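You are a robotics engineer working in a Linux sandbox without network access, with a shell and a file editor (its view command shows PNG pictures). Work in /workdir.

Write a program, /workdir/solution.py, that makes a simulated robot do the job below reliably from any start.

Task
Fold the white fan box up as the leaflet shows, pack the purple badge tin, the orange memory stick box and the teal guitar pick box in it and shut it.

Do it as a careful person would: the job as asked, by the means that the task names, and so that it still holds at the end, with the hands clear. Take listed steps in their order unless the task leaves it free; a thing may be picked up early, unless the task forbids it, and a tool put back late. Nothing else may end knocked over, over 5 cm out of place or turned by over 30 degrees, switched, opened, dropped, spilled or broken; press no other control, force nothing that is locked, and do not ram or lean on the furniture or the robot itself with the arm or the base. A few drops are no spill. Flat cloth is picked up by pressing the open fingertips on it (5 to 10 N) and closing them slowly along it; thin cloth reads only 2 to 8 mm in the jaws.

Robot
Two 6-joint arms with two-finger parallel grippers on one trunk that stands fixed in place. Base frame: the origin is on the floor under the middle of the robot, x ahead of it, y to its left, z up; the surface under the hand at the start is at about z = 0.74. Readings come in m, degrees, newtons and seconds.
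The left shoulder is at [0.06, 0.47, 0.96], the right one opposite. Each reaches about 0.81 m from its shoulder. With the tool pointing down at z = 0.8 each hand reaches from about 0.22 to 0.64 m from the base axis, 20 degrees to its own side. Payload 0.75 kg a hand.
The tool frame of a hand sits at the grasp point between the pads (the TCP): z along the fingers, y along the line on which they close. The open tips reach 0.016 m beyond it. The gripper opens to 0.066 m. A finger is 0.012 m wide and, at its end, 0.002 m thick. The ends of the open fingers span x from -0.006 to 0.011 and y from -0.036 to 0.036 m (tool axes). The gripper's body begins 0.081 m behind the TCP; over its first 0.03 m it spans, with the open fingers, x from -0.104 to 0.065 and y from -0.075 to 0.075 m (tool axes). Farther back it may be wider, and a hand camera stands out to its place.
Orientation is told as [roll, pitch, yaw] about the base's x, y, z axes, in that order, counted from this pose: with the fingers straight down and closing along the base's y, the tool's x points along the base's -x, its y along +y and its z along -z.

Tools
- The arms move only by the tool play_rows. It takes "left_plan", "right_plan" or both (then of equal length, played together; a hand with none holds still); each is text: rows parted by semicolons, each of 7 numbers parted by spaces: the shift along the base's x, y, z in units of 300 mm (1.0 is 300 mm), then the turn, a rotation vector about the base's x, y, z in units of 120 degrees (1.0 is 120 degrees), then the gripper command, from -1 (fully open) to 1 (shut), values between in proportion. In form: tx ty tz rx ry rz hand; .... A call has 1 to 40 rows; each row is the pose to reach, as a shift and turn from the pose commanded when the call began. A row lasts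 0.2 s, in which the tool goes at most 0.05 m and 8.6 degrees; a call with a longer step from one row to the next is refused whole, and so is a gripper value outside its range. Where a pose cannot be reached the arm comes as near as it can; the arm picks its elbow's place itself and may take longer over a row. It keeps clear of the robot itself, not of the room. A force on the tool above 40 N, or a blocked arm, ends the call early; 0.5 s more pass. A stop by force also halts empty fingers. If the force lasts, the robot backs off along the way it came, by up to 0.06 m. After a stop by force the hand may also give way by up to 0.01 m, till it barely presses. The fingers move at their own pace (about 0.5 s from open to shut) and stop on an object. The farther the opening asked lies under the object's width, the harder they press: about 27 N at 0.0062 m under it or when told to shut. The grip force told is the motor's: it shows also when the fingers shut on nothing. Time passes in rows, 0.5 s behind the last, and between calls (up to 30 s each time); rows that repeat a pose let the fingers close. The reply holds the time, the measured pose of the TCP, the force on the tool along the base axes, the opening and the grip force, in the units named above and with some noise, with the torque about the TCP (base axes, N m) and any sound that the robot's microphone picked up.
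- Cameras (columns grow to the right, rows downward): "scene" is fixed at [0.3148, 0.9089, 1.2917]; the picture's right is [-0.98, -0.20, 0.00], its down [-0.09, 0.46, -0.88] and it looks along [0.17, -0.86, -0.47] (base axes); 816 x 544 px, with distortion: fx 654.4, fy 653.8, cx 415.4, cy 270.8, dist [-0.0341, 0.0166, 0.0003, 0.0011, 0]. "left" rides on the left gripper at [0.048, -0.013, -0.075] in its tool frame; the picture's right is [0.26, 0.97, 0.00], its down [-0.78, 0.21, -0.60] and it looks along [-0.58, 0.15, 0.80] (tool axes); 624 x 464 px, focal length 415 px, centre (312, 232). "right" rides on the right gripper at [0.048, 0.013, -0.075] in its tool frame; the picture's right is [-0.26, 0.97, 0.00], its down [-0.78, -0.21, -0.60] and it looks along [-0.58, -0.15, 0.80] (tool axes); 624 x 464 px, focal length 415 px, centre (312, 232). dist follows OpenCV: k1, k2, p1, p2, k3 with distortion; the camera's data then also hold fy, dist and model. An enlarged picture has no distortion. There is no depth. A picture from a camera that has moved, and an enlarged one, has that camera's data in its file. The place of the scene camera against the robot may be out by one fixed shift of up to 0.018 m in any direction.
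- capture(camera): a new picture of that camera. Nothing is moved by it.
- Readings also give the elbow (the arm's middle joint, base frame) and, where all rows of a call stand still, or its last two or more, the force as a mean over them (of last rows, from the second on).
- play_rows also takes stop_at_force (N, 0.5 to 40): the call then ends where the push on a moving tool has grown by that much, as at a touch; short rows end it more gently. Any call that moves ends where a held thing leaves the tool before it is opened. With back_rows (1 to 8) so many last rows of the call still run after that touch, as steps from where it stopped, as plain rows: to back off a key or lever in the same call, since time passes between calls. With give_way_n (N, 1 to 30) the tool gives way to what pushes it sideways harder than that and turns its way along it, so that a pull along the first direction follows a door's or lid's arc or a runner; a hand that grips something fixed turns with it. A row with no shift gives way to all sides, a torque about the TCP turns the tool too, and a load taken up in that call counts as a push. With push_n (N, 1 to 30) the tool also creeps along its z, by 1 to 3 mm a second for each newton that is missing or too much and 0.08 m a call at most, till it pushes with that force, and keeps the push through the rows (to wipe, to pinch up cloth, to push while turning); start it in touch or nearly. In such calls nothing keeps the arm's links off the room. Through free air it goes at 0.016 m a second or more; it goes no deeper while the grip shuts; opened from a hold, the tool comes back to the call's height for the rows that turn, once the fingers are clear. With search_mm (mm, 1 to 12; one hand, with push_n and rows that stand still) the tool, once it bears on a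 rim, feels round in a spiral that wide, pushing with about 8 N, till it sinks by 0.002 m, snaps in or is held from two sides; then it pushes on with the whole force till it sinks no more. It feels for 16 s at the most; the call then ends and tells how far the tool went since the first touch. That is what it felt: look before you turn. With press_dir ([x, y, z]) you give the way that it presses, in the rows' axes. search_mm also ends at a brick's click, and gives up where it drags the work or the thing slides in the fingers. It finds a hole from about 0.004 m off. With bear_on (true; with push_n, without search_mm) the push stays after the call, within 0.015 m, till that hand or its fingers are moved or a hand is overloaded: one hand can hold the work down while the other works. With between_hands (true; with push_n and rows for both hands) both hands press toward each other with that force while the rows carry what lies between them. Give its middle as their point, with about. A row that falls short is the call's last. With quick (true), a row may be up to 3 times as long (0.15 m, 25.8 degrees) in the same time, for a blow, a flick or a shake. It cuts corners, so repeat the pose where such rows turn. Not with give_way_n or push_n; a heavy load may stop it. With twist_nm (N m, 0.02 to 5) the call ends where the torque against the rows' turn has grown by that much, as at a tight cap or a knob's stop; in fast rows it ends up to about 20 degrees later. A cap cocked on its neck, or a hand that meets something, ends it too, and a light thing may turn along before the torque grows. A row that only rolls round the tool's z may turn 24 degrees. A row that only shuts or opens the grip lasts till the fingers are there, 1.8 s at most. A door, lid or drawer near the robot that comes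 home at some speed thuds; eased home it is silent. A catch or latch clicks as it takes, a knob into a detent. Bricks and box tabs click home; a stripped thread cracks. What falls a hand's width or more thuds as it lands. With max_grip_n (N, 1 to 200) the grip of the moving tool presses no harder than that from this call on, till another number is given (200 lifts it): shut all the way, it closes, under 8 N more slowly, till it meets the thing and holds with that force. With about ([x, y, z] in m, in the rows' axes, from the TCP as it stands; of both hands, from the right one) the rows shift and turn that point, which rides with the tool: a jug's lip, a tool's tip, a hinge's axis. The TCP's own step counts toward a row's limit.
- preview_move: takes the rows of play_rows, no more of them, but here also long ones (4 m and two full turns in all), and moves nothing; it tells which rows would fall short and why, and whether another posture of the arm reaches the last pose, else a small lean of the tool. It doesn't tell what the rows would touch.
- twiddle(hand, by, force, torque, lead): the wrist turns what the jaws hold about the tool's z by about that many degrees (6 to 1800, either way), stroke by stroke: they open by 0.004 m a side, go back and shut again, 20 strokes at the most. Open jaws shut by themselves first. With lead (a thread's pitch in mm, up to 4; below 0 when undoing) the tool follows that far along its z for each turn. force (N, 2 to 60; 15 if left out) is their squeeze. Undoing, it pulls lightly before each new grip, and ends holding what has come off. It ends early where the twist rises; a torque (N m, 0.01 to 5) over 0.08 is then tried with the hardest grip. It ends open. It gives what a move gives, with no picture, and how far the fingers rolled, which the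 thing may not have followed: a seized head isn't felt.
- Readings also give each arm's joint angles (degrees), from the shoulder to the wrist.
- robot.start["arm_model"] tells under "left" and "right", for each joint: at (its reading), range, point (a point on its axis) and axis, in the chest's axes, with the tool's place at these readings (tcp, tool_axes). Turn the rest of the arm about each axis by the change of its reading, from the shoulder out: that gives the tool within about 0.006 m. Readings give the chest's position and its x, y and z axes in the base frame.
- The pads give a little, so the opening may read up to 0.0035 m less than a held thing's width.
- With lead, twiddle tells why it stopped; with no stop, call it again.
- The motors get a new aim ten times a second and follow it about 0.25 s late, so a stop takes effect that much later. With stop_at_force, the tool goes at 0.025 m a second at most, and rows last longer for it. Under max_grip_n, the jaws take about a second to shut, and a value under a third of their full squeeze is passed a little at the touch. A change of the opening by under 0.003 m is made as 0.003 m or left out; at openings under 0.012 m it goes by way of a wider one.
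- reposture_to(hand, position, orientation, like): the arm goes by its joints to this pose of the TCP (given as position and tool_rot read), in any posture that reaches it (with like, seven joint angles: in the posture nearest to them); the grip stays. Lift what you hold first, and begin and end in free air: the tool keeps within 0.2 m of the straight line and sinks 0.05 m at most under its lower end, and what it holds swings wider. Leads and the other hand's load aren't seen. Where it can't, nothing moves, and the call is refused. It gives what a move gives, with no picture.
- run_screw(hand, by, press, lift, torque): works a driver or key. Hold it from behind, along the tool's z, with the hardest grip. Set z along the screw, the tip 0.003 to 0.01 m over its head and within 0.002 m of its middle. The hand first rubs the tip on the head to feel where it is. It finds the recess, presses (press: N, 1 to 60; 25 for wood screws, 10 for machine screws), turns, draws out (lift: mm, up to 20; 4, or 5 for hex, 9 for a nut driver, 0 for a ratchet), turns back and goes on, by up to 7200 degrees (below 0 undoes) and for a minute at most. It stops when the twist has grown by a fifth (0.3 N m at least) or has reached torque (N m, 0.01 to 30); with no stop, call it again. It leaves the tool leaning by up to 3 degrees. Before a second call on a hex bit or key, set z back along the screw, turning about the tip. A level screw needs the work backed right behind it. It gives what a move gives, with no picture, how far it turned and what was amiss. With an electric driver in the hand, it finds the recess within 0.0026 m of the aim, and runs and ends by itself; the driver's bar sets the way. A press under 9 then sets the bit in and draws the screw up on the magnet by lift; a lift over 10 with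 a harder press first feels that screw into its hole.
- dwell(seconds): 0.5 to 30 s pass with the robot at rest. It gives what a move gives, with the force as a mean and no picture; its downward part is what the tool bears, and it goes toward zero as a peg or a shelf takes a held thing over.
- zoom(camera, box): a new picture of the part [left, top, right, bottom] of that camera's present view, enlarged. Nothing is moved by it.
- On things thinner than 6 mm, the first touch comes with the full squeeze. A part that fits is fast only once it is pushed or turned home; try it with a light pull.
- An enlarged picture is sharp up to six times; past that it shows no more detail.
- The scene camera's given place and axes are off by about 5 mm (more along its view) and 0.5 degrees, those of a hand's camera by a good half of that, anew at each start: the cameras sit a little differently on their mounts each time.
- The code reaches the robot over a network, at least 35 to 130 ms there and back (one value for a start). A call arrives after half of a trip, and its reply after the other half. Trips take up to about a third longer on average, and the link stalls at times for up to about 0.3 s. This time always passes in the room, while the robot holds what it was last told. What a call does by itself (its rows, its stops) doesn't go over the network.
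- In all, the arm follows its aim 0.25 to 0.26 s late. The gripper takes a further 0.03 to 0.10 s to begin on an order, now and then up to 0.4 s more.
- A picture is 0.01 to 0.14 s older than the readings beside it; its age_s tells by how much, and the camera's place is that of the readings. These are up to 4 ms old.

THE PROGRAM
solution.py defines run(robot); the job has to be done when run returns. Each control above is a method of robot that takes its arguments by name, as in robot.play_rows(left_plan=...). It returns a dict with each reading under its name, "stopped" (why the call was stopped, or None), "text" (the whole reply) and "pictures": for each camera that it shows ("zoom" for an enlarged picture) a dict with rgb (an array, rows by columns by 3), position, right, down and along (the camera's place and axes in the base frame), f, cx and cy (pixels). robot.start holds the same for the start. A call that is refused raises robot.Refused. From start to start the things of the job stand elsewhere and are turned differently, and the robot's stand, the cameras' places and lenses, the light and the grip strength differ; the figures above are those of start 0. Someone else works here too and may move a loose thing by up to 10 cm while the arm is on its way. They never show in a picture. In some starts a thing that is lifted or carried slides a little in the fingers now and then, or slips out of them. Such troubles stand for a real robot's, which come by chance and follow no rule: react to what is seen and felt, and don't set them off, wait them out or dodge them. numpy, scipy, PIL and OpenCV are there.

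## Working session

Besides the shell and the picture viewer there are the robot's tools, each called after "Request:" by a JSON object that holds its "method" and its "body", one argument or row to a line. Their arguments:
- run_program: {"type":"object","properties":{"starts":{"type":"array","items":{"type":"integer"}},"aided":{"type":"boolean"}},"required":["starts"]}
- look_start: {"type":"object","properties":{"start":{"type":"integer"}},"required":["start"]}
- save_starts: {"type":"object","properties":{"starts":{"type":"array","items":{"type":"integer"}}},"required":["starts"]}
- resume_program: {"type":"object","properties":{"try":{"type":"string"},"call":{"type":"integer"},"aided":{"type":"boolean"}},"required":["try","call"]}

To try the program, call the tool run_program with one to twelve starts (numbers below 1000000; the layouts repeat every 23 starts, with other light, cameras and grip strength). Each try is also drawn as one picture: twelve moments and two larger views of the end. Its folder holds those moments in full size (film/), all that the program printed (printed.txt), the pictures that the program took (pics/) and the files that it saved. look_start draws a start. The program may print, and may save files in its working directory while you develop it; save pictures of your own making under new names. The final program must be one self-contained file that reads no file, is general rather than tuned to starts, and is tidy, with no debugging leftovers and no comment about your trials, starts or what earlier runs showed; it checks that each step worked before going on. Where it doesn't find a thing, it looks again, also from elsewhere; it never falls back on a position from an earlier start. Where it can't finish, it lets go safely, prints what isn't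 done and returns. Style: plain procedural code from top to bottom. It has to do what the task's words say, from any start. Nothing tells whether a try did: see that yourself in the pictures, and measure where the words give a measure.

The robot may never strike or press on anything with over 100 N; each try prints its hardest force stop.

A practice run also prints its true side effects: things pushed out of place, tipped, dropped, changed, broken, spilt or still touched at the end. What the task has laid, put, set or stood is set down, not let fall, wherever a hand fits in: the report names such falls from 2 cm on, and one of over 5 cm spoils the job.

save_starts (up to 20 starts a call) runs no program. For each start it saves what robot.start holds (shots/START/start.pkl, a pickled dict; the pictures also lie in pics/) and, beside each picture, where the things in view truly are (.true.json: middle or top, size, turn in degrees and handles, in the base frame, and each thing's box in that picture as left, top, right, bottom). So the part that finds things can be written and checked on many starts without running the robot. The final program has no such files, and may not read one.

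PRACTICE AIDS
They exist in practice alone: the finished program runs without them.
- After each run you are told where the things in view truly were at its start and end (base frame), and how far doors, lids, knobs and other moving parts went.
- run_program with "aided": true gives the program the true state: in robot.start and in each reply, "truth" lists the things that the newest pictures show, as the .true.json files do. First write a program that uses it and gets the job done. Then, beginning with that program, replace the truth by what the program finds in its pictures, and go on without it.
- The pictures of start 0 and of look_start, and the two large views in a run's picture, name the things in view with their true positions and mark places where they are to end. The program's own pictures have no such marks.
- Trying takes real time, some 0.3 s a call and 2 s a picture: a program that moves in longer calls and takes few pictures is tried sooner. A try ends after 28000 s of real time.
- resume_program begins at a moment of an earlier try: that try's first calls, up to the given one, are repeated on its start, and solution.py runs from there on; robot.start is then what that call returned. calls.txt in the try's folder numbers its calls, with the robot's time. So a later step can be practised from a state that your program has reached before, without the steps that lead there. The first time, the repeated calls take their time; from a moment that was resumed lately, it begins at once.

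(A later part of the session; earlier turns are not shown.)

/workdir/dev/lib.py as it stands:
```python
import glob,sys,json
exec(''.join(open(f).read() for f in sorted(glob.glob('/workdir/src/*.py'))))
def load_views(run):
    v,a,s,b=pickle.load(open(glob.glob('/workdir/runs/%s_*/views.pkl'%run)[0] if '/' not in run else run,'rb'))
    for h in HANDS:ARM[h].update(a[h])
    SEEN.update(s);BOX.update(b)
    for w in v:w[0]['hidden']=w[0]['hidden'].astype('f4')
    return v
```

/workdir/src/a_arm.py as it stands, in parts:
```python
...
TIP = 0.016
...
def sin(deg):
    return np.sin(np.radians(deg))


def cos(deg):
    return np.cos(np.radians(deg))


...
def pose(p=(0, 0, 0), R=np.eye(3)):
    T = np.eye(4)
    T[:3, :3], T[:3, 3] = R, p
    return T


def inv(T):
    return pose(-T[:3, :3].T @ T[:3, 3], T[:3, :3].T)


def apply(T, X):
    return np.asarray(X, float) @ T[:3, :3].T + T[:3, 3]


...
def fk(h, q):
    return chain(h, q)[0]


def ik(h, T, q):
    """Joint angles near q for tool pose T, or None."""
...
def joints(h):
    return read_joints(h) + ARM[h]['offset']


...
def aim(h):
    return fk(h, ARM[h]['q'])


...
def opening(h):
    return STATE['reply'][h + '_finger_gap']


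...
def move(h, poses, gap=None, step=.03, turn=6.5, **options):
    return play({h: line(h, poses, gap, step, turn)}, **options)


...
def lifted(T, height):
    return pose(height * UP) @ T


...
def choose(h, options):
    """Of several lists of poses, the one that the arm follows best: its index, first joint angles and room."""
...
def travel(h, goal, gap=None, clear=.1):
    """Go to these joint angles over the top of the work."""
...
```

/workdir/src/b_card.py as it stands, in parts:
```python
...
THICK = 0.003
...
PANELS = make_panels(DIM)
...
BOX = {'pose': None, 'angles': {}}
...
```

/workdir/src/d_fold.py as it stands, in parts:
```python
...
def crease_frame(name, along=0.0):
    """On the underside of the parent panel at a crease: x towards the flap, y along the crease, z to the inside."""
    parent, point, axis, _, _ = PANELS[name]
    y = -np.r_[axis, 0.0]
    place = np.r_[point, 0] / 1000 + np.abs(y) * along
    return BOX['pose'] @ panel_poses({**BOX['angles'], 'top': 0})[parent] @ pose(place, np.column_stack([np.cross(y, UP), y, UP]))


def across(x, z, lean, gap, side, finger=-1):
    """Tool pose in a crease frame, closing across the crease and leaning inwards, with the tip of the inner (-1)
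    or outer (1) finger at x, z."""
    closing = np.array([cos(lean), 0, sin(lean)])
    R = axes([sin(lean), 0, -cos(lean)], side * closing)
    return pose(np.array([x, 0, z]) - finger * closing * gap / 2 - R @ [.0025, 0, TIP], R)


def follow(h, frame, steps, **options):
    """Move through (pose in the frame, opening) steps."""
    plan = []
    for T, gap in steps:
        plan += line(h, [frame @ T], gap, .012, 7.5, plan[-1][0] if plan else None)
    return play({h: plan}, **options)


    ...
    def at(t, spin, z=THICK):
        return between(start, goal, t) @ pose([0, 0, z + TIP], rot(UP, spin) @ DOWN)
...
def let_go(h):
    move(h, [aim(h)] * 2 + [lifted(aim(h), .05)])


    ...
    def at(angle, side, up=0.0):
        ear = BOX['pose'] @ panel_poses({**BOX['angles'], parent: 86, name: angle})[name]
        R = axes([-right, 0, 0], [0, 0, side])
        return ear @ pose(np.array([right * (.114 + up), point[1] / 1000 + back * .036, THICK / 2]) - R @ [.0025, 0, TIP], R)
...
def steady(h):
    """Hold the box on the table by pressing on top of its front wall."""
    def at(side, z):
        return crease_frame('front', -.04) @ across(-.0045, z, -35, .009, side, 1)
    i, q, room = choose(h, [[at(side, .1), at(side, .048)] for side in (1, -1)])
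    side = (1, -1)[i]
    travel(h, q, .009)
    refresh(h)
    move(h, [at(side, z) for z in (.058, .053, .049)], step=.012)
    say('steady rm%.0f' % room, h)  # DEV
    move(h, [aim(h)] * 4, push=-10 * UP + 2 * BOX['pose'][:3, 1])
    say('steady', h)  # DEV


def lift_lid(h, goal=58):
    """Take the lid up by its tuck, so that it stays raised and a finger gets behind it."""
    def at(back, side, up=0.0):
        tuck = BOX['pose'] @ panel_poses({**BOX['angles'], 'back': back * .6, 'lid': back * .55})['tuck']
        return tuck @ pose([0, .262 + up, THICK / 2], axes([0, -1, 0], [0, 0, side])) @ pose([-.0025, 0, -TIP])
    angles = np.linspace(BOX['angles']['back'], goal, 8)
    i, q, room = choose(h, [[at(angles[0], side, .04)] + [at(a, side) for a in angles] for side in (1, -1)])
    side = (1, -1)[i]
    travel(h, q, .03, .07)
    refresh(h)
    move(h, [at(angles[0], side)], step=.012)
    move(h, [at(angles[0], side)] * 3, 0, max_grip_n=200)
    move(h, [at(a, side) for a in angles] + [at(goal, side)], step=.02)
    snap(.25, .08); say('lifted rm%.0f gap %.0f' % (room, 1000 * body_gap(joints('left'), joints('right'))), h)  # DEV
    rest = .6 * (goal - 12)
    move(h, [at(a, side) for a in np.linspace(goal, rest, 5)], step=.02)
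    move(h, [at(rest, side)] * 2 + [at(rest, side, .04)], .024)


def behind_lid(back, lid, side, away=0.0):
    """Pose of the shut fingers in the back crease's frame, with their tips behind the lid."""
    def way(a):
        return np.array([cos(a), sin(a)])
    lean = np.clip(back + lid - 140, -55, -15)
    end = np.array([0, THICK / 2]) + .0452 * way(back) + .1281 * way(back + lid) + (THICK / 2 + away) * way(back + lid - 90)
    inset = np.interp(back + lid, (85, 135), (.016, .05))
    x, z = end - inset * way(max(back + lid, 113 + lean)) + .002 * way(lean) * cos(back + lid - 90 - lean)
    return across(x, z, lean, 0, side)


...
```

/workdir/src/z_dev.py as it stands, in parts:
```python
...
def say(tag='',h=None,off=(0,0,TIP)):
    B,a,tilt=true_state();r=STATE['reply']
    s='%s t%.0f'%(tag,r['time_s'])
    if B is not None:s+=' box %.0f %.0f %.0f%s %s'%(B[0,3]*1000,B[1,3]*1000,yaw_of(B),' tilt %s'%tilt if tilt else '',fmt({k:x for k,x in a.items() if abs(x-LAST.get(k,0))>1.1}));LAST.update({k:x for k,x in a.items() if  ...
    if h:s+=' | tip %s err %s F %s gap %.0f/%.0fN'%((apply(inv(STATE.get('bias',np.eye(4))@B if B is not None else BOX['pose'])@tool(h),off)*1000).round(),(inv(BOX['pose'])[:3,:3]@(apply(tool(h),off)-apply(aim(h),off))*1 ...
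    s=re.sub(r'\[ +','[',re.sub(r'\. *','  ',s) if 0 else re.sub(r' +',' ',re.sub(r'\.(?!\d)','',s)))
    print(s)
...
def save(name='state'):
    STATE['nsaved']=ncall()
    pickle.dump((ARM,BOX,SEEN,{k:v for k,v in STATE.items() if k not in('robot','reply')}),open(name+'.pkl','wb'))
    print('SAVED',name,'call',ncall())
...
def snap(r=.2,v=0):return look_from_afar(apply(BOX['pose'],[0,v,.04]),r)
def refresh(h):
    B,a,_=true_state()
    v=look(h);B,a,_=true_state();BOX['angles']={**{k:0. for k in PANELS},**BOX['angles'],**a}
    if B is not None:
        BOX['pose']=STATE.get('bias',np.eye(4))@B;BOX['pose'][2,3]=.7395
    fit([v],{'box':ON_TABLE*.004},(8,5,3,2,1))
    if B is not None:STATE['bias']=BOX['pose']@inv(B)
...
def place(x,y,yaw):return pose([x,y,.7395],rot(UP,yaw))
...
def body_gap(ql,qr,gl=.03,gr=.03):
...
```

```bash
cd /workdir && python3 - <<'EOF'
s=open('src/d_fold.py').read()
s=s.replace("crease_frame('front', -.04) @ across(-.0045, z, -35, .009, side, 1)","crease_frame('front', -.06) @ across(-.004, z, -35, 0, side, 1)")
s=s.replace("    travel(h, q, .009)\n    refresh(h)\n    move(h, [at(side, z)","    travel(h, q, 0)\n    refresh(h)\n    move(h, [at(side, z)")
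s=s.replace("def lift_lid(h, goal=58):","def lift_lid(h, goal=75):")
a=s.index('def behind_lid(')
s=s[:a]+'''def on_lid(back, lid, down, tuck=None):
    """In the back crease's frame: a point on the outside of the lid, or of the tuck, this far from the crease between them."""
    def way(a):
        return np.array([cos(a), sin(a)])
    corner = np.array([0, THICK / 2]) + .0452 * way(back) + .1281 * way(back + lid)
    slope = back + lid + (tuck or 0)
    return corner + (down if tuck else -down) * way(slope) + THICK / 2 * way(slope - 90)


def lid_plan():
    """Two lists of (rear tip's x, z, lean, opening) in the back crease's frame. The rear finger pushes the lid over from
    behind; then the front finger turns the tuck in, and both bring the lid down."""
    raising = []
    for back, lid in list(np.linspace((BOX['angles']['back'], BOX['angles']['lid']), (78, 30), 7)) + [(87, 35), (90, 43)]:
        lean = np.interp(back + lid, (70, 133), (-55, -36))
        down = np.interp(back + lid, (70, 133), (.016, .035))
        steep = max(back + lid, 90 + lean)
        x, z = on_lid(back, lid, 0) - down * np.array([cos(steep), sin(steep)])
        raising.append((x, z, lean, .06))
    lowering = []
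    for back, lid, tuck, down in ((90, 48, 60, .023), (88, 56, 70, .023), (87, 62, 82, .023), (87, 65, 95, .023), (87, 68, 105, .022),
                                  (87, 72, 109, .02), (87, 76, 109, .019), (88, 79, 106, .016), (88, 82, 98, .012)):
        rear, front = on_lid(back, lid, .036), on_lid(back, lid, down, tuck)
        lowering.append((*rear, np.degrees(np.arctan2(*(rear - front)[::-1])), np.linalg.norm(rear - front)))
    lowering += [(*on_lid(back, lid, .036), lean, .05) for back, lid, lean in ((89, 84, 5), (89, 87, -4), (89, 90, -10), (89, 91.5, -10))]
    return raising, lowering


def shut_lid(h, other):
    def steps(side):
        raising, lowering = ([(across(*s, side, 1), s[3]) for s in part] for part in lid_plan())
        first, gap = raising[0]
        return [(pose([.025, 0, 0]) @ first @ pose([0, 0, -.012]), gap), (pose([.005, 0, -.005]) @ first, gap)], raising, lowering
    frame = crease_frame('back', -.035)
    i, q, room = choose(h, [[frame @ T for T, _ in sum(steps(side), [])] for side in (1, -1)])
    side = (1, -1)[i]
    tip = lambda: (0, -side * opening(h) / 2, TIP)  # DEV
    travel(h, ik(h, lifted(fk(h, q), .06), q), .06, .16)
    refresh(h)
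    frame = crease_frame('back', -.035)
    entry, raising, lowering = steps(side)
    follow(h, frame, entry + raising)
    say('lid rm%.0f side %d gap %.0f' % (room, side, 1000 * body_gap(joints('left'), joints('right'), .06, 0)), h, tip())  # DEV
    snap(.14, 0); save('s1')  # DEV
    for a, b in ((0, 3), (3, 5), (5, 7), (7, 9), (9, 13)):  # DEV
        follow(h, frame, lowering[a:b])
        snap(.14, 0); say('lid gap %.0f' % (1000 * body_gap(joints('left'), joints('right'), .05, 0)), h, tip())  # DEV
    save('s2')  # DEV
    let_go(h)
    move(other, [aim(other)] * 2 + [aim(other) @ pose([0, 0, -.08])])
    snap(.14, 0); say('free', h)  # DEV
'''
open('src/d_fold.py','w').write(s)
EOF
python3 - <<'EOF'
exec(open('/workdir/dev/lib.py').read())
BOX['pose']=place(.385,.185,-18);BOX['angles']={k:0. for k in PANELS};BOX['angles'].update(back=20,lid=18,tuck=57)
for p in lid_plan():
    for s in p:print(np.array(s)*[1000,1000,1,1000])
print(apply(inv(BOX['pose'])@crease_frame('back',-.035),[0,0,0]),apply(inv(BOX['pose'])@crease_frame('front',-.06),[0,0,0]))
EOF
```

```text
[131.73  84.79 -55.    60.  ]
[112.97 108.35 -55.    60.  ]
[ 90.05 127.79 -55.    60.  ]
[ 63.6  141.51 -54.1   60.  ]
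[ 35.01 147.18 -50.58  60.  ]
[  6.69 147.19 -47.06  60.  ]
[-20.28 141.89 -43.54  60.  ]
[-47.46 129.2  -39.32  60.  ]
[-62.4  115.81 -36.    60.  ]
[-67.44 109.44 -19.05  53.  ]
[-72.05 102.02  -9.47  50.6 ]
[-75.81  95.36  -0.39  47.27]
[-78.25  91.2    6.67  43.15]
[-80.47  86.92  11.08  39.29]
[-83.08  81.04  13.07  37.31]
[-85.27  75.    15.57  37.06]
[-87.82  68.85  14.63  37.28]
[-88.86  64.14  10.78  38.31]
[-90.44  59.41   5.    50.  ]
[-90.98  54.61  -4.    50.  ]
[-91.27  49.8  -10.    50.  ]
[-91.32  47.39 -10.    50.  ]
[-0.04  0.07  0.  ] [-0.06 -0.07  0.  ]
```

```bash
cd /workdir && cat src/a_arm.py && cat src/b_card.py
```

```text
import re

import numpy as np
import cv2
from scipy.spatial.transform import Rotation

UP = np.array([0.0, 0.0, 1.0])
DOWN = np.diag([-1.0, 1.0, -1.0])
HANDS = ('left', 'right')
TABLE = 0.74
OPEN = 0.066
TIP = 0.016
JOINTS = [0, 1, 3, 4, 5, 6]
SOFTNESS = np.array([.9, .26, .25, 1.0, .9, 4.0])  # degrees that each joint gives under 1 N m
STATE = {}
ARM = {h: {} for h in HANDS}


class Stuck(Exception):
    """A step could not be done."""


# ---------------------------------------------------------------- poses

def sin(deg):
    return np.sin(np.radians(deg))


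def cos(deg):
    return np.cos(np.radians(deg))


def unit(v):
    return np.asarray(v, float) / np.linalg.norm(v)


def exp(w):
    return cv2.Rodrigues(np.asarray(w, float))[0]


def log(R):
    return Rotation.from_matrix(R).as_rotvec()


def rot(axis, deg):
    return exp(unit(axis) * np.radians(deg))


def pose(p=(0, 0, 0), R=np.eye(3)):
    T = np.eye(4)
    T[:3, :3], T[:3, 3] = R, p
    return T


def inv(T):
    return pose(-T[:3, :3].T @ T[:3, 3], T[:3, :3].T)


def apply(T, X):
    return np.asarray(X, float) @ T[:3, :3].T + T[:3, 3]


def turn_about(point, axis, deg):
    R = rot(axis, deg)
    return pose(np.asarray(point, float) - R @ point, R)


def between(A, B, t):
    return pose(A[:3, 3] + (B[:3, 3] - A[:3, 3]) * t, exp(log(B[:3, :3] @ A[:3, :3].T) * t) @ A[:3, :3])


def apart(A, B):
    """Distance and angle in degrees between two poses."""
    return np.linalg.norm(A[:3, 3] - B[:3, 3]), np.degrees(np.linalg.norm(log(A[:3, :3] @ B[:3, :3].T)))


def axes(z, y):
    """Tool orientation with the fingers along z, closing along y."""
    z = unit(z)
    y = unit(np.asarray(y, float) - z * np.dot(y, z))
    return np.column_stack([np.cross(y, z), y, z])


# ---------------------------------------------------------------- arms

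def chain(h, q):
    """Tool pose, Jacobian and joint places for joint angles q."""
    m = ARM[h]
    T, turns, points = m['chest'], [], []
    for axis, point, angle in zip(m['axis'], m['point'], q - m['at']):
        turns.append(T[:3, :3] @ axis)
        points.append(T[:3, :3] @ point + T[:3, 3])
        R = exp(axis * np.radians(angle))
        T = T @ pose(point - R @ point, R)
    T = T @ m['tool']
    turns, points = np.array(turns), np.array(points)
    return T, np.vstack([np.cross(turns, T[:3, 3] - points).T, turns.T]), points


def fk(h, q):
    return chain(h, q)[0]


def ik(h, T, q):
    """Joint angles near q for tool pose T, or None."""
    q = np.array(q, float)
    for _ in range(40):
        F, J, _ = chain(h, q)
        e = np.r_[T[:3, 3] - F[:3, 3], cv2.Rodrigues(T[:3, :3] @ F[:3, :3].T)[0].ravel()]
        if np.abs(e).max() < 2e-5:
            return q
        d = np.degrees(np.linalg.solve(J.T @ J + 1e-6 * np.eye(6), J.T @ e))
        q += d * min(1, 25 / np.abs(d).max())
    return None


def joint_room(h, q):
    """Degrees left to the nearest joint limit or singular posture; below 0 if q is not usable."""
    if q is None:
        return -99.0
    low, high = ARM[h]['range'].T
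    return min((q - low - 6).min(), (high - 6 - q).min(), q[2] - 22, 158 - q[2], abs(q[4]) - 8)


def postures(h, T):
    """The usable elbow-up joint angles for tool pose T."""
    found = []
    wrist = T[:3, 3] - .2 * T[:3, 2] - apply(ARM[h]['chest'], ARM[h]['point'][1])
    if not .12 < np.linalg.norm(wrist) < .59:
        return found
    waist = np.degrees(np.arctan2(wrist[1], wrist[0])) * ARM[h]['axis'][0][2]
    for roll in (-90, 90):
        q = ik(h, T, [waist, 25, 90, 0, 60, roll])
        if q is not None:
            break
    if q is not None:
        for flip in (q, q * [1, 1, 1, 1, -1, 1] + [0, 0, 0, 180, 0, 180]):
            flip = (flip + 180) % 360 - 180
            if joint_room(h, flip) > 0:
                found.append(flip)
    return found


def weight_torque(h, q):
    T, J, points = chain(h, q)
    masses = ((1, .8, (points[1] + points[2]) / 2), (2, .6, (points[2] + points[4]) / 2), (4, .9, points[4] + .08 * T[:3, 2]),
              (5, .1, points[4] + .09 * T[:3, 2] - .07 * T[:3, 0]))
    return np.array([sum(np.cross(c - points[j], -9.81 * m * UP) @ J[3:, j] for k, m, c in masses if k >= j) for j in range(6)])


def servo_error(h, q):
    """Per joint, in degrees: how far it sags under the arm's weight, and how far friction makes it trail."""
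    g = weight_torque(h, q)
    return g * [0, -.11, -.11, .3, -.15, -4], np.array([.18, .27 + .07 * abs(g[1]), .38, .18, .22, .15])


def read_pose(h):
    r = STATE['reply']
    return pose(r[h + '_position'], Rotation.from_euler('xyz', r[h + '_tool_rot'], degrees=True).as_matrix() @ DOWN)


def read_joints(h):
    q = np.array(STATE['reply'][h + '_joint angles'])[JOINTS]
    fine = ik(h, read_pose(h), q)
    return q if fine is None or np.abs(fine - q).max() > .5 else fine


def joints(h):
    return read_joints(h) + ARM[h]['offset']


def tool(h):
    return fk(h, joints(h))


def aim(h):
    return fk(h, ARM[h]['q'])


def force(h):
    return np.array(STATE['reply'].get(h + '_mean force', STATE['reply'][h + '_ft_force']))


def opening(h):
    return STATE['reply'][h + '_finger_gap']


def resting_command(h):
    """The command under which a free arm would hang where it is."""
    q = read_joints(h)
    return fk(h, q + servo_error(h, q)[0])


def set_up(robot):
    start = robot.start
    STATE.update(robot=robot, reply=start)
    for h in HANDS:
        m = start['arm_model'][h]
        ARM[h].update({k: np.array(m[k], float)[JOINTS] for k in ('at', 'range', 'point', 'axis')})
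        ARM[h].update(chest=pose(start['chest position'], np.array(start['chest axes']).T), offset=np.zeros(6), gap=OPEN,
                      tool=pose(m['tcp'], exp(log(np.array(m['tool_axes']).T))), push=np.zeros(3))
        ARM[h]['axis'] /= np.linalg.norm(ARM[h]['axis'], axis=1)[:, None]
        ARM[h]['q'] = read_joints(h)
        ARM[h]['sent'] = resting_command(h)


def send(plans, **options):
    """Play rows given as commanded poses and openings. False if the call ended early."""
    rows = {}
    for h, plan in plans.items():
        last = ARM[h]['sent']
        rows[h + '_plan'] = ';'.join(' '.join('%.6f' % x for x in np.r_[
            (T[:3, 3] - last[:3, 3]) / .3, np.degrees(log(T[:3, :3] @ last[:3, :3].T)) / 120,
            np.clip(1 - 2 * gap / OPEN, -1, 1)]) for T, gap in plan)
    reply = STATE['reply'] = STATE['robot'].play_rows(**rows, **options)
    ended = bool(reply['stopped']) or 'out of reach' in reply['text']
    for h, plan in plans.items():
        ARM[h]['sent'], ARM[h]['gap'] = plan[-1]
    for h in HANDS if 'force' in (reply['stopped'] or '') else plans if ended else ():
        ARM[h].update(sent=resting_command(h), q=joints(h), push=np.zeros(3), lost=True)
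    for l in reply['text'].split('\n'):  # DEV
        if not l.startswith(('stopped', 'left', 'right', 'chest', 'time', 'stops so')):  # DEV
            print('TEXT', l[:150])  # DEV
    if ended:  # DEV
        print('ENDED', str(reply['stopped'])[:STATE.get('verb', 70)])  # DEV
    return not ended


def play(plans, push=(0, 0, 0), carry_on=4, **options):
    """Take the hands through lists of (true joint angles, opening), making up for sag and friction. With push the
    commands lie so far beyond that the fingertips press with that force on what they touch. Card that springs off
    the fingers ends a call; it is taken up again, carry_on times at most."""
    count = max(len(p) for p in plans.values())
    commands = {}
    for h, plan in plans.items():
        before, way = (ARM[h]['q'], ARM[h].get('way', 0)) if ARM[h]['push'].any() else (joints(h), np.zeros(6))
        commands[h] = []
        for i, (q, gap) in enumerate(plan + plan[-1:] * (count - len(plan))):
            if np.abs(q - before).max() > 1e-3:
                way = np.clip((q - before) / .06, -1, 1)
            sag, friction = servo_error(h, q)
            T, J, _ = chain(h, q)
            load = ARM[h]['push'] + (push - ARM[h]['push']) * min((i + 1) / min(count, 3), 1)
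            give = SOFTNESS * (J.T @ np.r_[load, np.cross(T[:3, 2] * TIP, load)])
            commands[h].append((fk(h, q - ARM[h]['offset'] + sag + way * friction + give), gap))
            before = q
        ARM[h].update(q=before, way=way, push=np.array(push, float))
    goal = {h: {k: ARM[h][k] for k in ('q', 'push')} for h in plans}
    at = 0
    while at < count:
        rows, steps = {h: [] for h in plans}, []
        for i in range(at, count):
            last = {h: rows[h][-1][0] if rows[h] else ARM[h]['sent'] for h in plans}
            n = max(int(max(np.divide(apart(last[h], commands[h][i][0]), (.05, 8.6))) / .97) + 1 for h in plans)
            if len(steps) + n > 40:
                break
            steps += [i] * n
            for h in plans:
                rows[h] += [(between(last[h], commands[h][i][0], (k + 1) / n), commands[h][i][1]) for k in range(n)]
        if send(rows, **options):
            at = steps[-1] + 1
        elif carry_on and 'held thing left' in (STATE['reply']['stopped'] or ''):
            row = re.search(r'row (\d+)', STATE['reply']['stopped'])
            at, carry_on = steps[min(max(int(row[1]) - 2, 0), len(steps) - 1)] if row else steps[-1], carry_on - 1
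        else:
            return False
    for h in plans:
        ARM[h].update(goal[h])
    return True


def line(h, poses, gap=None, step=.03, turn=6.5, start=None):
    """A plan along straight lines through these tool poses."""
    q = ARM[h]['q'] if start is None else start
    A, plan = fk(h, q), []
    for B in poses:
        n = int(max(np.divide(apart(A, B), (step, turn))) + .999) or 1
        for i in range(n):
            q = ik(h, between(A, B, (i + 1) / n), q)
            if joint_room(h, q) < -4:
                raise Stuck('the %s arm does not reach' % h)
            plan.append((q, ARM[h]['gap'] if gap is None else gap))
        A = B
    return plan


def swing(h, goal, gap=None, start=None):
    """A plan straight through joint space."""
    q = ARM[h]['q'] if start is None else start
    way = [fk(h, q + (goal - q) * t) for t in np.linspace(0, 1, 9)]
    n = int(8 * max(max(np.divide(apart(A, B), (.04, 8))) for A, B in zip(way, way[1:]))) + 1
    return [(q + (goal - q) * (i + 1) / n, ARM[h]['gap'] if gap is None else gap) for i in range(n)]


def move(h, poses, gap=None, step=.03, turn=6.5, **options):
    return play({h: line(h, poses, gap, step, turn)}, **options)


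def grip(h, gap, **options):
    return send({h: [(ARM[h]['sent'], gap)]}, **options)


def settle(h, tolerance=.0007, tries=3):
    """Nudge the command until the hand is where it is meant to be."""
    for _ in range(tries):
        off = ARM[h]['q'] - joints(h)
        if np.linalg.norm(apply(aim(h), TIP * UP) - apply(tool(h), TIP * UP)) < tolerance and np.abs(off).max() < .6:
            return
        sag, friction = servo_error(h, ARM[h]['q'])
        rest = read_joints(h) + sag
        lead = ik(h, ARM[h]['sent'], rest) - rest
        way = np.sign(off) * (np.abs(off) > .04)
        lead = np.where(way == 0, lead, way * np.maximum(way * lead, .85 * friction) + off)
        send({h: [(fk(h, rest + lead), ARM[h]['gap'])]})


def resync(h):
    """Make the commanded pose known again by giving it outright, in free air."""
    T = resting_command(h)
    turn = Rotation.from_matrix(T[:3, :3] @ DOWN).as_euler('xyz', degrees=True)
    STATE['reply'] = STATE['robot'].reposture_to(hand=h, position=T[:3, 3].tolist(), orientation=turn.tolist(),
                                                 like=STATE['reply'][h + '_joint angles'])
    ARM[h].update(sent=T, q=joints(h), lost=False)


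def lifted(T, height):
    return pose(height * UP) @ T


def lowest(h, q):
    """Height of the hand's lowest part over the table."""
    return np.vstack(arm_bodies(h, q, ARM[h]['gap'])[:6])[:, 2].min() - TABLE


def room_along(h, q, poses):
    """The least joint room on the way through these poses, less something for wide swings of the wrist."""
    try:
        way = np.array([q] + [p for p, _ in line(h, poses, step=.04, turn=10, start=q)])
    except Stuck:
        return -99.0
    return min(min(joint_room(h, p) for p in way), 25) - max(np.abs(np.diff(way, axis=0)).max(initial=0) - 20, 0)


def choose(h, options):
    """Of several lists of poses, the one that the arm follows best: its index, first joint angles and room."""
    rated = [(room_along(h, q, poses[1:]), -np.abs(q - ARM[h]['q']).max(), i, q)
             for i, poses in enumerate(options) for q in postures(h, poses[0])]
    if not rated or max(r[0] for r in rated) < -3:
        raise Stuck('the %s arm does not reach' % h)
    room, _, i, q = max(rated, key=lambda r: r[0] + r[1] / 30)
    return i, q, room


def travel(h, goal, gap=None, clear=.1):
    """Go to these joint angles over the top of the work."""
    for extra in (0, .04, .08, .12, .16, .2):
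        ends = [ik(h, lifted(fk(h, q), max(clear + extra - lowest(h, q), 0)), q) for q in (ARM[h]['q'], goal)]
        if ends[0] is not None and ends[1] is not None and min(
                lowest(h, ends[0] + (ends[1] - ends[0]) * t) for t in np.linspace(0, 1, 12)) > clear - .015:
            break
    else:
        raise Stuck('the %s arm finds no way' % h)
    plan = line(h, [fk(h, ends[0])], step=.04) + swing(h, ends[1], gap, ends[0])
    if ARM[h].get('lost'):
        play({h: plan})
        resync(h)
        plan = []
    play({h: plan + line(h, [fk(h, goal)], gap, start=ends[1])})


# ---------------------------------------------------------------- the box as a model
# Box frame: origin on the table under the middle of the floor panel, u to the box's right,
# v towards the lid, z up. Outlines are those of the flat blank, in mm.
THICK = 0.003
DIM = {'side':131.7,'sv': 66.4, 'eu0': 89.5, 'eu1': 129.8, 'fe': 124.6, 'fc': 104.2, 'ec': 119.8, 'be': 118.1, 'bc': 98.0, 'wall': 86.9, 'top': 83.9, 'iw': 81.0, 'iv': 164.3, 'lid': 82.8, 'lv': 242.3, 'wu': 119.2, 'w0': 119.9, 'w1': 159.7, 'w2': 221.0, 'w3': 235.1, 'wa': 122.4, 'wb': 91.8, 'wc': 133.2, 'wd': 103.8, 't0': 77.4, 't1': 65.7, 'tv': 278.7}


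def make_panels(d):
    """name: (parent, hinge point, hinge axis, outline, indices of the outline's creased sides)"""
    def both(pts):
        return pts + [(-u, v) for u, v in pts[::-1]]
    panels = {
        'floor': (None, (0, 0), (1, 0), both([(86.5, -69), (86.5, 69)]), (0, 1, 2, 3)),
        'front': ('floor', (0, -69), (-1, 0), both([(d['wall'], -114), (d['wall'], -69)]), (1, 3)),
        'top': ('front', (0, -114), (-1, 0), both([(d['top'], -121), (d['top'], -114)]), (1, 3)),
        'inner': ('top', (0, -121), (-1, 0), both([(d['iw'], -d['iv']), (d['top'], -121)]), (1,)),
        'back': ('floor', (0, 69), (1, 0), both([(d['wall'], 69), (d['wall'], 114.2)]), (1, 3)),
        'lid': ('back', (0, 114.2), (1, 0), both([(d['lid'], 114.2), (d['lid'], d['lv'])]), (0, 1, 2, 3)),
        'tuck': ('lid', (0, d['lv']), (1, 0), both([(d['t0'], d['lv']), (d['t1'], d['tv'])]), (3,))}
< truncated 22 characters >L', -1), ('R', 1)):
        def flip(pts):
            return [(s * u, v) for u, v in pts]
        panels['side' + name] = ('floor', (s * 86.5, 0), (0, -s), flip(
            [(86.5, -d['sv']), (d['side'], -d['sv']), (d['side'], d['sv']), (86.5, d['sv'])]), (0, 2, 3))
        panels['front_ear' + name] = ('side' + name, (0, -65.8), (-1, 0), flip(
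            [(d['eu0'], -d['fe']), (d['ec'], -d['fe']), (d['eu1'], -d['fc']), (d['eu1'], -65.8), (d['eu0'], -65.8)]), (3,))
        panels['back_ear' + name] = ('side' + name, (0, 65.8), (1, 0), flip(
            [(d['eu0'], d['be']), (d['ec'], d['be']), (d['eu1'], d['bc']), (d['eu1'], 65.8), (d['eu0'], 65.8)]), (3,))
        panels['wing' + name] = ('lid', (s * 82.3, 0), (0, -s), flip(
            [(d['lid'], d['w0']), (d['wb'], d['wa']), (d['wd'], d['wc']), (d['wu'], d['w1']), (d['wu'], d['w2']),
             (d['lid'], d['w3'])]), (5,))
    return panels


PANELS = make_panels(DIM)


def panel_poses(angles):
    """Pose of every panel (flat coordinates to box frame) for these crease angles."""
    out = {}
    for name, (parent, point, axis, _, _) in PANELS.items():
        p = np.r_[np.array(point) / 1000, THICK / 2]
        R = rot(np.r_[axis, 0], angles.get(name, 0.0))
        out[name] = (out[parent] if parent else np.eye(4)) @ pose(p - R @ p, R)
    return out


def prism(outline):
    """Half-spaces (n, c) with n.x <= c of a panel: its cut sides, then its upper and lower face."""
    a = np.array(outline, float) / 1000
    e = np.roll(a, -1, 0) - a
    n = np.column_stack([e[:, 1], -e[:, 0]]) / np.linalg.norm(e, axis=1)[:, None]
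    n *= np.sign(((a - a.mean(0)) * n).sum(1))[:, None]
    return (np.vstack([np.column_stack([n, 0 * n[:, 0]]), UP, -UP]), np.r_[(n * a).sum(1), THICK, 0.0])


def cast(eye, rays, normals, offsets):
    """Where rays enter a convex body: distance (inf for a miss) and index of the face."""
    along = rays @ normals.T
    with np.errstate(divide='ignore', invalid='ignore'):
        t = (offsets - normals @ eye) / along
    enter = np.where(along < 0, t, -np.inf)
    near, far = enter.max(1), np.where(along > 0, t, np.inf).min(1)
    return np.where((near < far) & (near > 0), near, np.inf), enter.argmax(1)


def finger_points(gap, s):
    """Corners of one finger in the tool frame; s is the side it is on."""
    rings = ((.016, .0065, 0, .002), (-.034, .025, .004, .024), (-.049, .030, .006, .028), (-.085, .022, .007, .028))
    return np.array([(x * w + .0025 - .002 * s, s * (gap / 2 + y), z) for z, w, y0, y1 in rings for x in (-1, 1) for y in (y0, y1)])


def camera_pose(pic):
    return pose(pic['position'], exp(log(np.column_stack([pic['right'], pic['down'], pic['along']]))))


def project(pic, C, X):
    """Pixels and depths of points X for a camera at pose C."""
    q = (X - C[:3, 3]) @ C[:3, :3]
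    z = np.maximum(q[:, 2], 1e-4)
    return np.column_stack([q[:, 0] / z * pic['f'] + pic['cx'], q[:, 1] / z * pic['f'] + pic['cy']]), q[:, 2]


def pixel_rays(pic, C, px):
    return np.column_stack([(px[:, 0] - pic['cx']) / pic['f'], (px[:, 1] - pic['cy']) / pic['f'], np.ones(len(px))]) @ C[:3, :3].T


def edge_samples(spacing=.004):
    """Points along the panels' rims on both faces: panel, point, direction, side index, face height."""
    out = []
    for i, (_, _, _, outline, _) in enumerate(PANELS.values()):
        a = np.array(outline, float) / 1000
        for k in range(len(a)):
            e = a[(k + 1) % len(a)] - a[k]
            n = max(1, int(np.linalg.norm(e) / spacing))
            for t in (np.arange(n) + .5) / n:
                out += [np.r_[i, a[k] + e * t, z, e / np.linalg.norm(e), 0, k] for z in (0, THICK)]
    return np.array(out)


def what_is_seen(poses, eye, rays):
    """For each ray the depth, the panel hit (-1: none) and whether it is hit on a cut side."""
    depth, panel, cut = np.full(len(rays), np.inf), np.full(len(rays), -1), np.zeros(len(rays), bool)
    for i, (name, (_, _, _, outline, creases)) in enumerate(PANELS.items()):
        T = poses[name]
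        t, face = cast(T[:3, :3].T @ (eye - T[:3, 3]), rays @ T[:3, :3], *prism(outline))
        nearer = t < depth
        depth[nearer], panel[nearer] = t[nearer], i
        cut[nearer] = ((face < len(outline)) & ~np.isin(face, creases))[nearer]
    return depth, panel, cut


def visible_edges(pic, C, angles, samples):
    """The model's rim points that show as card against a cut edge (kind 0) or against the table (kind 1)."""
    poses = panel_poses(angles)
    T = np.array(list(poses.values()))[samples[:, 0].astype(int)]
    X = np.einsum('nij,nj->ni', T[:, :3, :3], samples[:, 1:4]) + T[:, :3, 3]
    px, z = project(pic, C, X)
    tangent = project(pic, C, X + 1e-4 * np.einsum('nij,nj->ni', T[:, :3, :3], samples[:, 4:7]))[0] - px
    normal = tangent[:, ::-1] * [1, -1] / (np.linalg.norm(tangent, axis=1)[:, None] + 1e-12)
    h, w = pic['rgb'].shape[:2]
    keep = (z > .02) & (px[:, 0] > 3) & (px[:, 0] < w - 4) & (px[:, 1] > 3) & (px[:, 1] < h - 4)
    samples, X, px, z, normal = samples[keep], X[keep], px[keep], z[keep], normal[keep]
    da, pa, ca = what_is_seen(poses, C[:3, 3], pixel_rays(pic, C, px + 1.3 * normal))
    db, pb, cb = what_is_seen(poses, C[:3, 3], pixel_rays(pic, C, px - 1.3 * normal))
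    white_a, white_b = (pa >= 0) & ~ca, (pb >= 0) & ~cb
    own = ((pa == samples[:, 0]) | (pb == samples[:, 0])) & (np.minimum(da, db) > z - .004)
    edge = what_is_seen(poses, C[:3, 3], pixel_rays(pic, C, px))[0] > z - .0012
    keep = own & edge & (white_a != white_b)
    normal[white_a] *= -1
    kind = np.where(ca | cb, 0, 1)
    return samples[keep], normal[keep], kind[keep]


def channels(pic):
    """Log brightness and greenness of a picture, kept with it."""
    if 'channels' not in pic:
        rgb = cv2.GaussianBlur(pic['rgb'].astype(np.float32), (0, 0), .7)
        pic['channels'] = np.log(rgb.mean(2) + 25), np.log(rgb[..., 1] + 12) - np.log(rgb[..., 0] + 12)
    return pic['channels']


def profiles(image, px, normal, reach):
    s = np.arange(-reach, reach + .01, .5)
    at = (px[:, None] + s[None, :, None] * normal[:, None]).astype(np.float32)
    return cv2.remap(image, at[..., 0], at[..., 1], cv2.INTER_LINEAR, borderMode=cv2.BORDER_REPLICATE), s


def edge_response(pic, px, normal, kind, reach):
    """How much each place along the normals looks like the expected edge (0 to about 1)."""
    light, green = channels(pic)
    l, s = profiles(light, px, normal, reach + 2)
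    g, _ = profiles(green, px, normal, reach + 2)
    hidden, _ = profiles(pic['hidden'], px, normal, reach + 2)
    dark, greener = l[:, :-8] - l[:, 8:], g[:, 8:] - g[:, :-8]
    fine = np.where(kind[:, None] == 0, l[:, 3:-5] - l[:, 5:-3], (g[:, 5:-3] - g[:, 3:-5]) * 2 + .5 * (l[:, 3:-5] - l[:, 5:-3]))
    strength = np.where(kind[:, None] == 0, dark / .7, np.maximum(greener / .2, (dark - .5) / .7))
    strength = np.clip(strength, 0, 1) * (hidden[:, 4:-4] < .01) * np.clip((pic['table_green'] - g[:, :-8]) / .1, 0, 1)
    return strength, fine, s[4:-4]


def find_edges(pic, px, normal, kind, reach):
    """Offset along each normal of the best edge nearby, and its strength."""
    strength, fine, s = edge_response(pic, px, normal, kind, reach)
    peak = np.zeros(fine.shape, bool)
    peak[:, 1:-1] = (fine[:, 1:-1] >= fine[:, :-2]) & (fine[:, 1:-1] > fine[:, 2:])
    score = strength * peak * np.exp(-.5 * (s / (.8 * reach)) ** 2) * np.sqrt(np.clip(fine / .3, 0, 1))
    k = np.clip(score.argmax(1), 1, len(s) - 2)
    i = np.arange(len(k))
    a, b, c = fine[i, k - 1], fine[i, k], fine[i, k + 1]
    return s[k] + .25 * np.clip((a - c) / np.minimum(a - 2 * b + c, -1e-6), -1, 1), strength[i, k] * (score[i, k] > .05)


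def model_points(samples, angles):
    T = np.array(list(panel_poses(angles).values()))[samples[:, 0].astype(int)]
    return np.einsum('nij,nj->ni', T[:, :3, :3], samples[:, 1:4]) + T[:, :3, 3]


# ---------------------------------------------------------------- fitting the model to pictures

BOX = {'pose': None, 'angles': {}}
SAMPLES = edge_samples()
SEEN = {'scene': np.zeros(6), 'left': np.zeros(6), 'right': np.zeros(6)}


def shifted(x):
    return pose(x[:3], exp(x[3:]))


def hide_body(mask, pic, C, points):
    """Mark the convex hull of these points, as far as it lies ahead of the camera."""
    local = apply(inv(C), points)
    ahead, behind = local[local[:, 2] > .01], local[local[:, 2] <= .01]
    if len(ahead) and len(behind):
        t = (ahead[:, None, 2] - .01) / (ahead[:, None, 2] - behind[None, :, 2])
        ahead = np.vstack([ahead, (ahead[:, None] + t[..., None] * (behind[None] - ahead[:, None])).reshape(-1, 3)])
    if len(ahead) > 2:
        cv2.fillConvexPoly(mask, cv2.convexHull(project(pic, np.eye(4), ahead)[0].astype(np.int32)), 1)


def corners(x, y, z):
    return np.array([(a, b, c) for a in x for b in y for c in z], float)


def arm_bodies(h, q, gap):
    """The arm as clouds of points whose hulls cover it: two fingers, then the rest."""
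    T, _, points = chain(h, q)
    hand = [finger_points(gap, -1), finger_points(gap, 1), corners((-.03, .03), (-.075, .075), (-.11, -.081)),
            corners((.03, .067), (-.027, .027), (-.105, -.07)), corners((-.106, 0), (-.025, .025), (-.15, -.1)),
            corners((-.035, .035), (-.03, .03), (-.22, -.1))]
    cube = corners(*[(-.03, .03)] * 3)
    return [apply(T, b) for b in hand] + [np.vstack([points[a] + cube, points[b] + cube]) for a, b in ((4, 2), (2, 0))]


def view_pose(view, offset=None, mount=None):
    """Where the camera of a picture truly was."""
    cam = view['camera']
    mount = SEEN[cam] if mount is None else mount
    if cam == 'scene':
        return camera_pose(view) @ shifted(mount)
    return fk(cam, view['q'] + (ARM[cam]['offset'] if offset is None else offset)) @ view['mount'] @ shifted(mount)


def as_view(pic, cam):
    """A picture with what is needed to place it, and with the robot's own parts marked."""
    view = dict(pic, camera=cam, table_green=.15)
    if cam != 'scene':
        view['q'] = read_joints(cam)
        view['mount'] = inv(fk(cam, view['q'])) @ camera_pose(pic)
    C, mask = view_pose(view), np.zeros(pic['rgb'].shape[:2], np.uint8)
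    for h in HANDS:
        for body in arm_bodies(h, joints(h), opening(h))[:2 if h == cam else None]:
            hide_body(mask, view, C, body)
    black = (cv2.GaussianBlur(pic['rgb'].max(2), (0, 0), 1) < 70).astype(np.uint8)
    black = cv2.morphologyEx(black, cv2.MORPH_OPEN, np.ones((17, 17), np.uint8)) & cv2.dilate(mask, np.ones((61, 61), np.uint8))
    view['hidden'] = cv2.dilate(mask | black, np.ones((13, 13), np.uint8)).astype(np.float32)
    VIEWS.append((view, dict(BOX['angles']), BOX['pose'], STATE['reply'].get('truth')))  # DEV
    return view


def look(cam):
    return as_view(STATE['robot'].capture(camera=cam)['pictures'][cam], cam)


def look_from_afar(centre, radius):
    """An enlarged picture of the scene camera around a point."""
    pic = STATE['robot'].start['pictures']['scene'] if 'scene' not in STATE else STATE['scene']
    (at,), (depth,) = project(pic, camera_pose(pic) @ shifted(SEEN['scene']), np.array([centre]))
    size = np.array(pic['rgb'].shape[1::-1])
    half = np.minimum(np.array([1, size[1] / size[0]]) * max(radius / depth * pic['f'], size[0] / 12), size / 2)
    at = np.clip(at, half, size - half)
    box = [int(x) for x in np.r_[at - half, at + half]]
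    return as_view(STATE['robot'].zoom(camera='scene', box=box)['pictures']['zoom'], 'scene')


def fit(views, spread, reaches):
    """Fit the box to the edges in these pictures. spread names what may change, and by about how much:
    'box' (6 numbers), creases (degrees), a camera's mount or an arm's joint offsets. Returns the share of
    each panel's expected edge points that was found, and how many were expected."""
    blocks, sigma = {}, []
    slack = [.0007] * 3 + [.0025] * 3
    for key, s in list(spread.items()) + [(i, slack) for i in range(len(views))]:
        s = np.atleast_1d(s)
        blocks[key] = np.arange(len(sigma), len(sigma) + len(s))
        sigma += list(s)
    sigma = np.array(sigma, float)
    x = np.zeros(len(sigma))

    def part(x, key, size=6):
        return x[blocks[key]] if key in blocks else np.zeros(size)

    def angles_of(x):
        return {name: BOX['angles'].get(name, 0.0) + part(x, name, 1)[0] for name in PANELS}

    def eye(x, i):
        cam = views[i]['camera']
        offset = None if cam == 'scene' else ARM[cam]['offset'] + part(x, cam + ' joints')
        C = view_pose(views[i], offset, SEEN[cam] + part(x, cam))
        return inv(BOX['pose'] @ shifted(part(x, 'box'))) @ C @ shifted(part(x, i))

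    creases = [k for k in blocks if k in PANELS]
    for reach in reaches:
        H, g = np.eye(len(x)), -x / sigma
        found, wanted = np.zeros(len(PANELS)), np.zeros(len(PANELS))
        angles = angles_of(x)
        for i, view in enumerate(views):
            C = eye(x, i)
            samples, normal, kind = visible_edges(view, C, angles, SAMPLES)
            X = model_points(samples, angles)
            px, depth = project(view, C, X)
            free = view['hidden'][px[:, 1].astype(int), px[:, 0].astype(int)] == 0
            if free.sum() < 3:
                continue
            samples, normal, kind, X, px, depth = (a[free] for a in (samples, normal, kind, X, px, depth))
            per_mm = view['f'] / depth / 1000
            search = np.clip(reach * np.median(per_mm), 2.5, 70)
            d, strength = find_edges(view, px, normal, kind, np.round(search))
            np.add.at(wanted, samples[:, 0].astype(int), 1)
            np.add.at(found, samples[:, 0].astype(int), (strength > .4) & (np.abs(d) < np.maximum(1.5, per_mm)))
            J = np.zeros((len(d), len(x)))
            for key in [k for k in ('box', view['camera'], view['camera'] + ' joints', i) if k in blocks] + creases:
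                for j in blocks[key]:
                    y = x.copy()
                    y[j] += sigma[j] * 1e-3
                    moved = project(view, C, model_points(samples, angles_of(y))) if key in PANELS else project(view, eye(y, i), X)
                    J[:, j] = ((moved[0] - px) * normal).sum(1) * 1e3
            weight = (strength > .4) / (1 + (4 * d / search) ** 2) / (search / 2) ** 2
            H += J.T @ (J * weight[:, None])
            g += J.T @ (weight * d)
        x += sigma * np.linalg.solve(H, g)
    BOX['angles'] = angles_of(x)
    BOX['pose'] = BOX['pose'] @ shifted(part(x, 'box'))
    for cam in SEEN:
        SEEN[cam] = SEEN[cam] + part(x, cam)
    for h in HANDS:
        ARM[h]['offset'] = ARM[h]['offset'] + part(x, h + ' joints')
        ARM[h]['q'] = ARM[h]['q'] + part(x, h + ' joints')
    doubt = sigma * np.sqrt(np.diag(np.linalg.inv(H)))
    return dict(share=found.sum() / max(wanted.sum(), 1), found=dict(zip(PANELS, found)), wanted=dict(zip(PANELS, wanted)),
                doubt={key: doubt[j] for key, j in blocks.items()})
```

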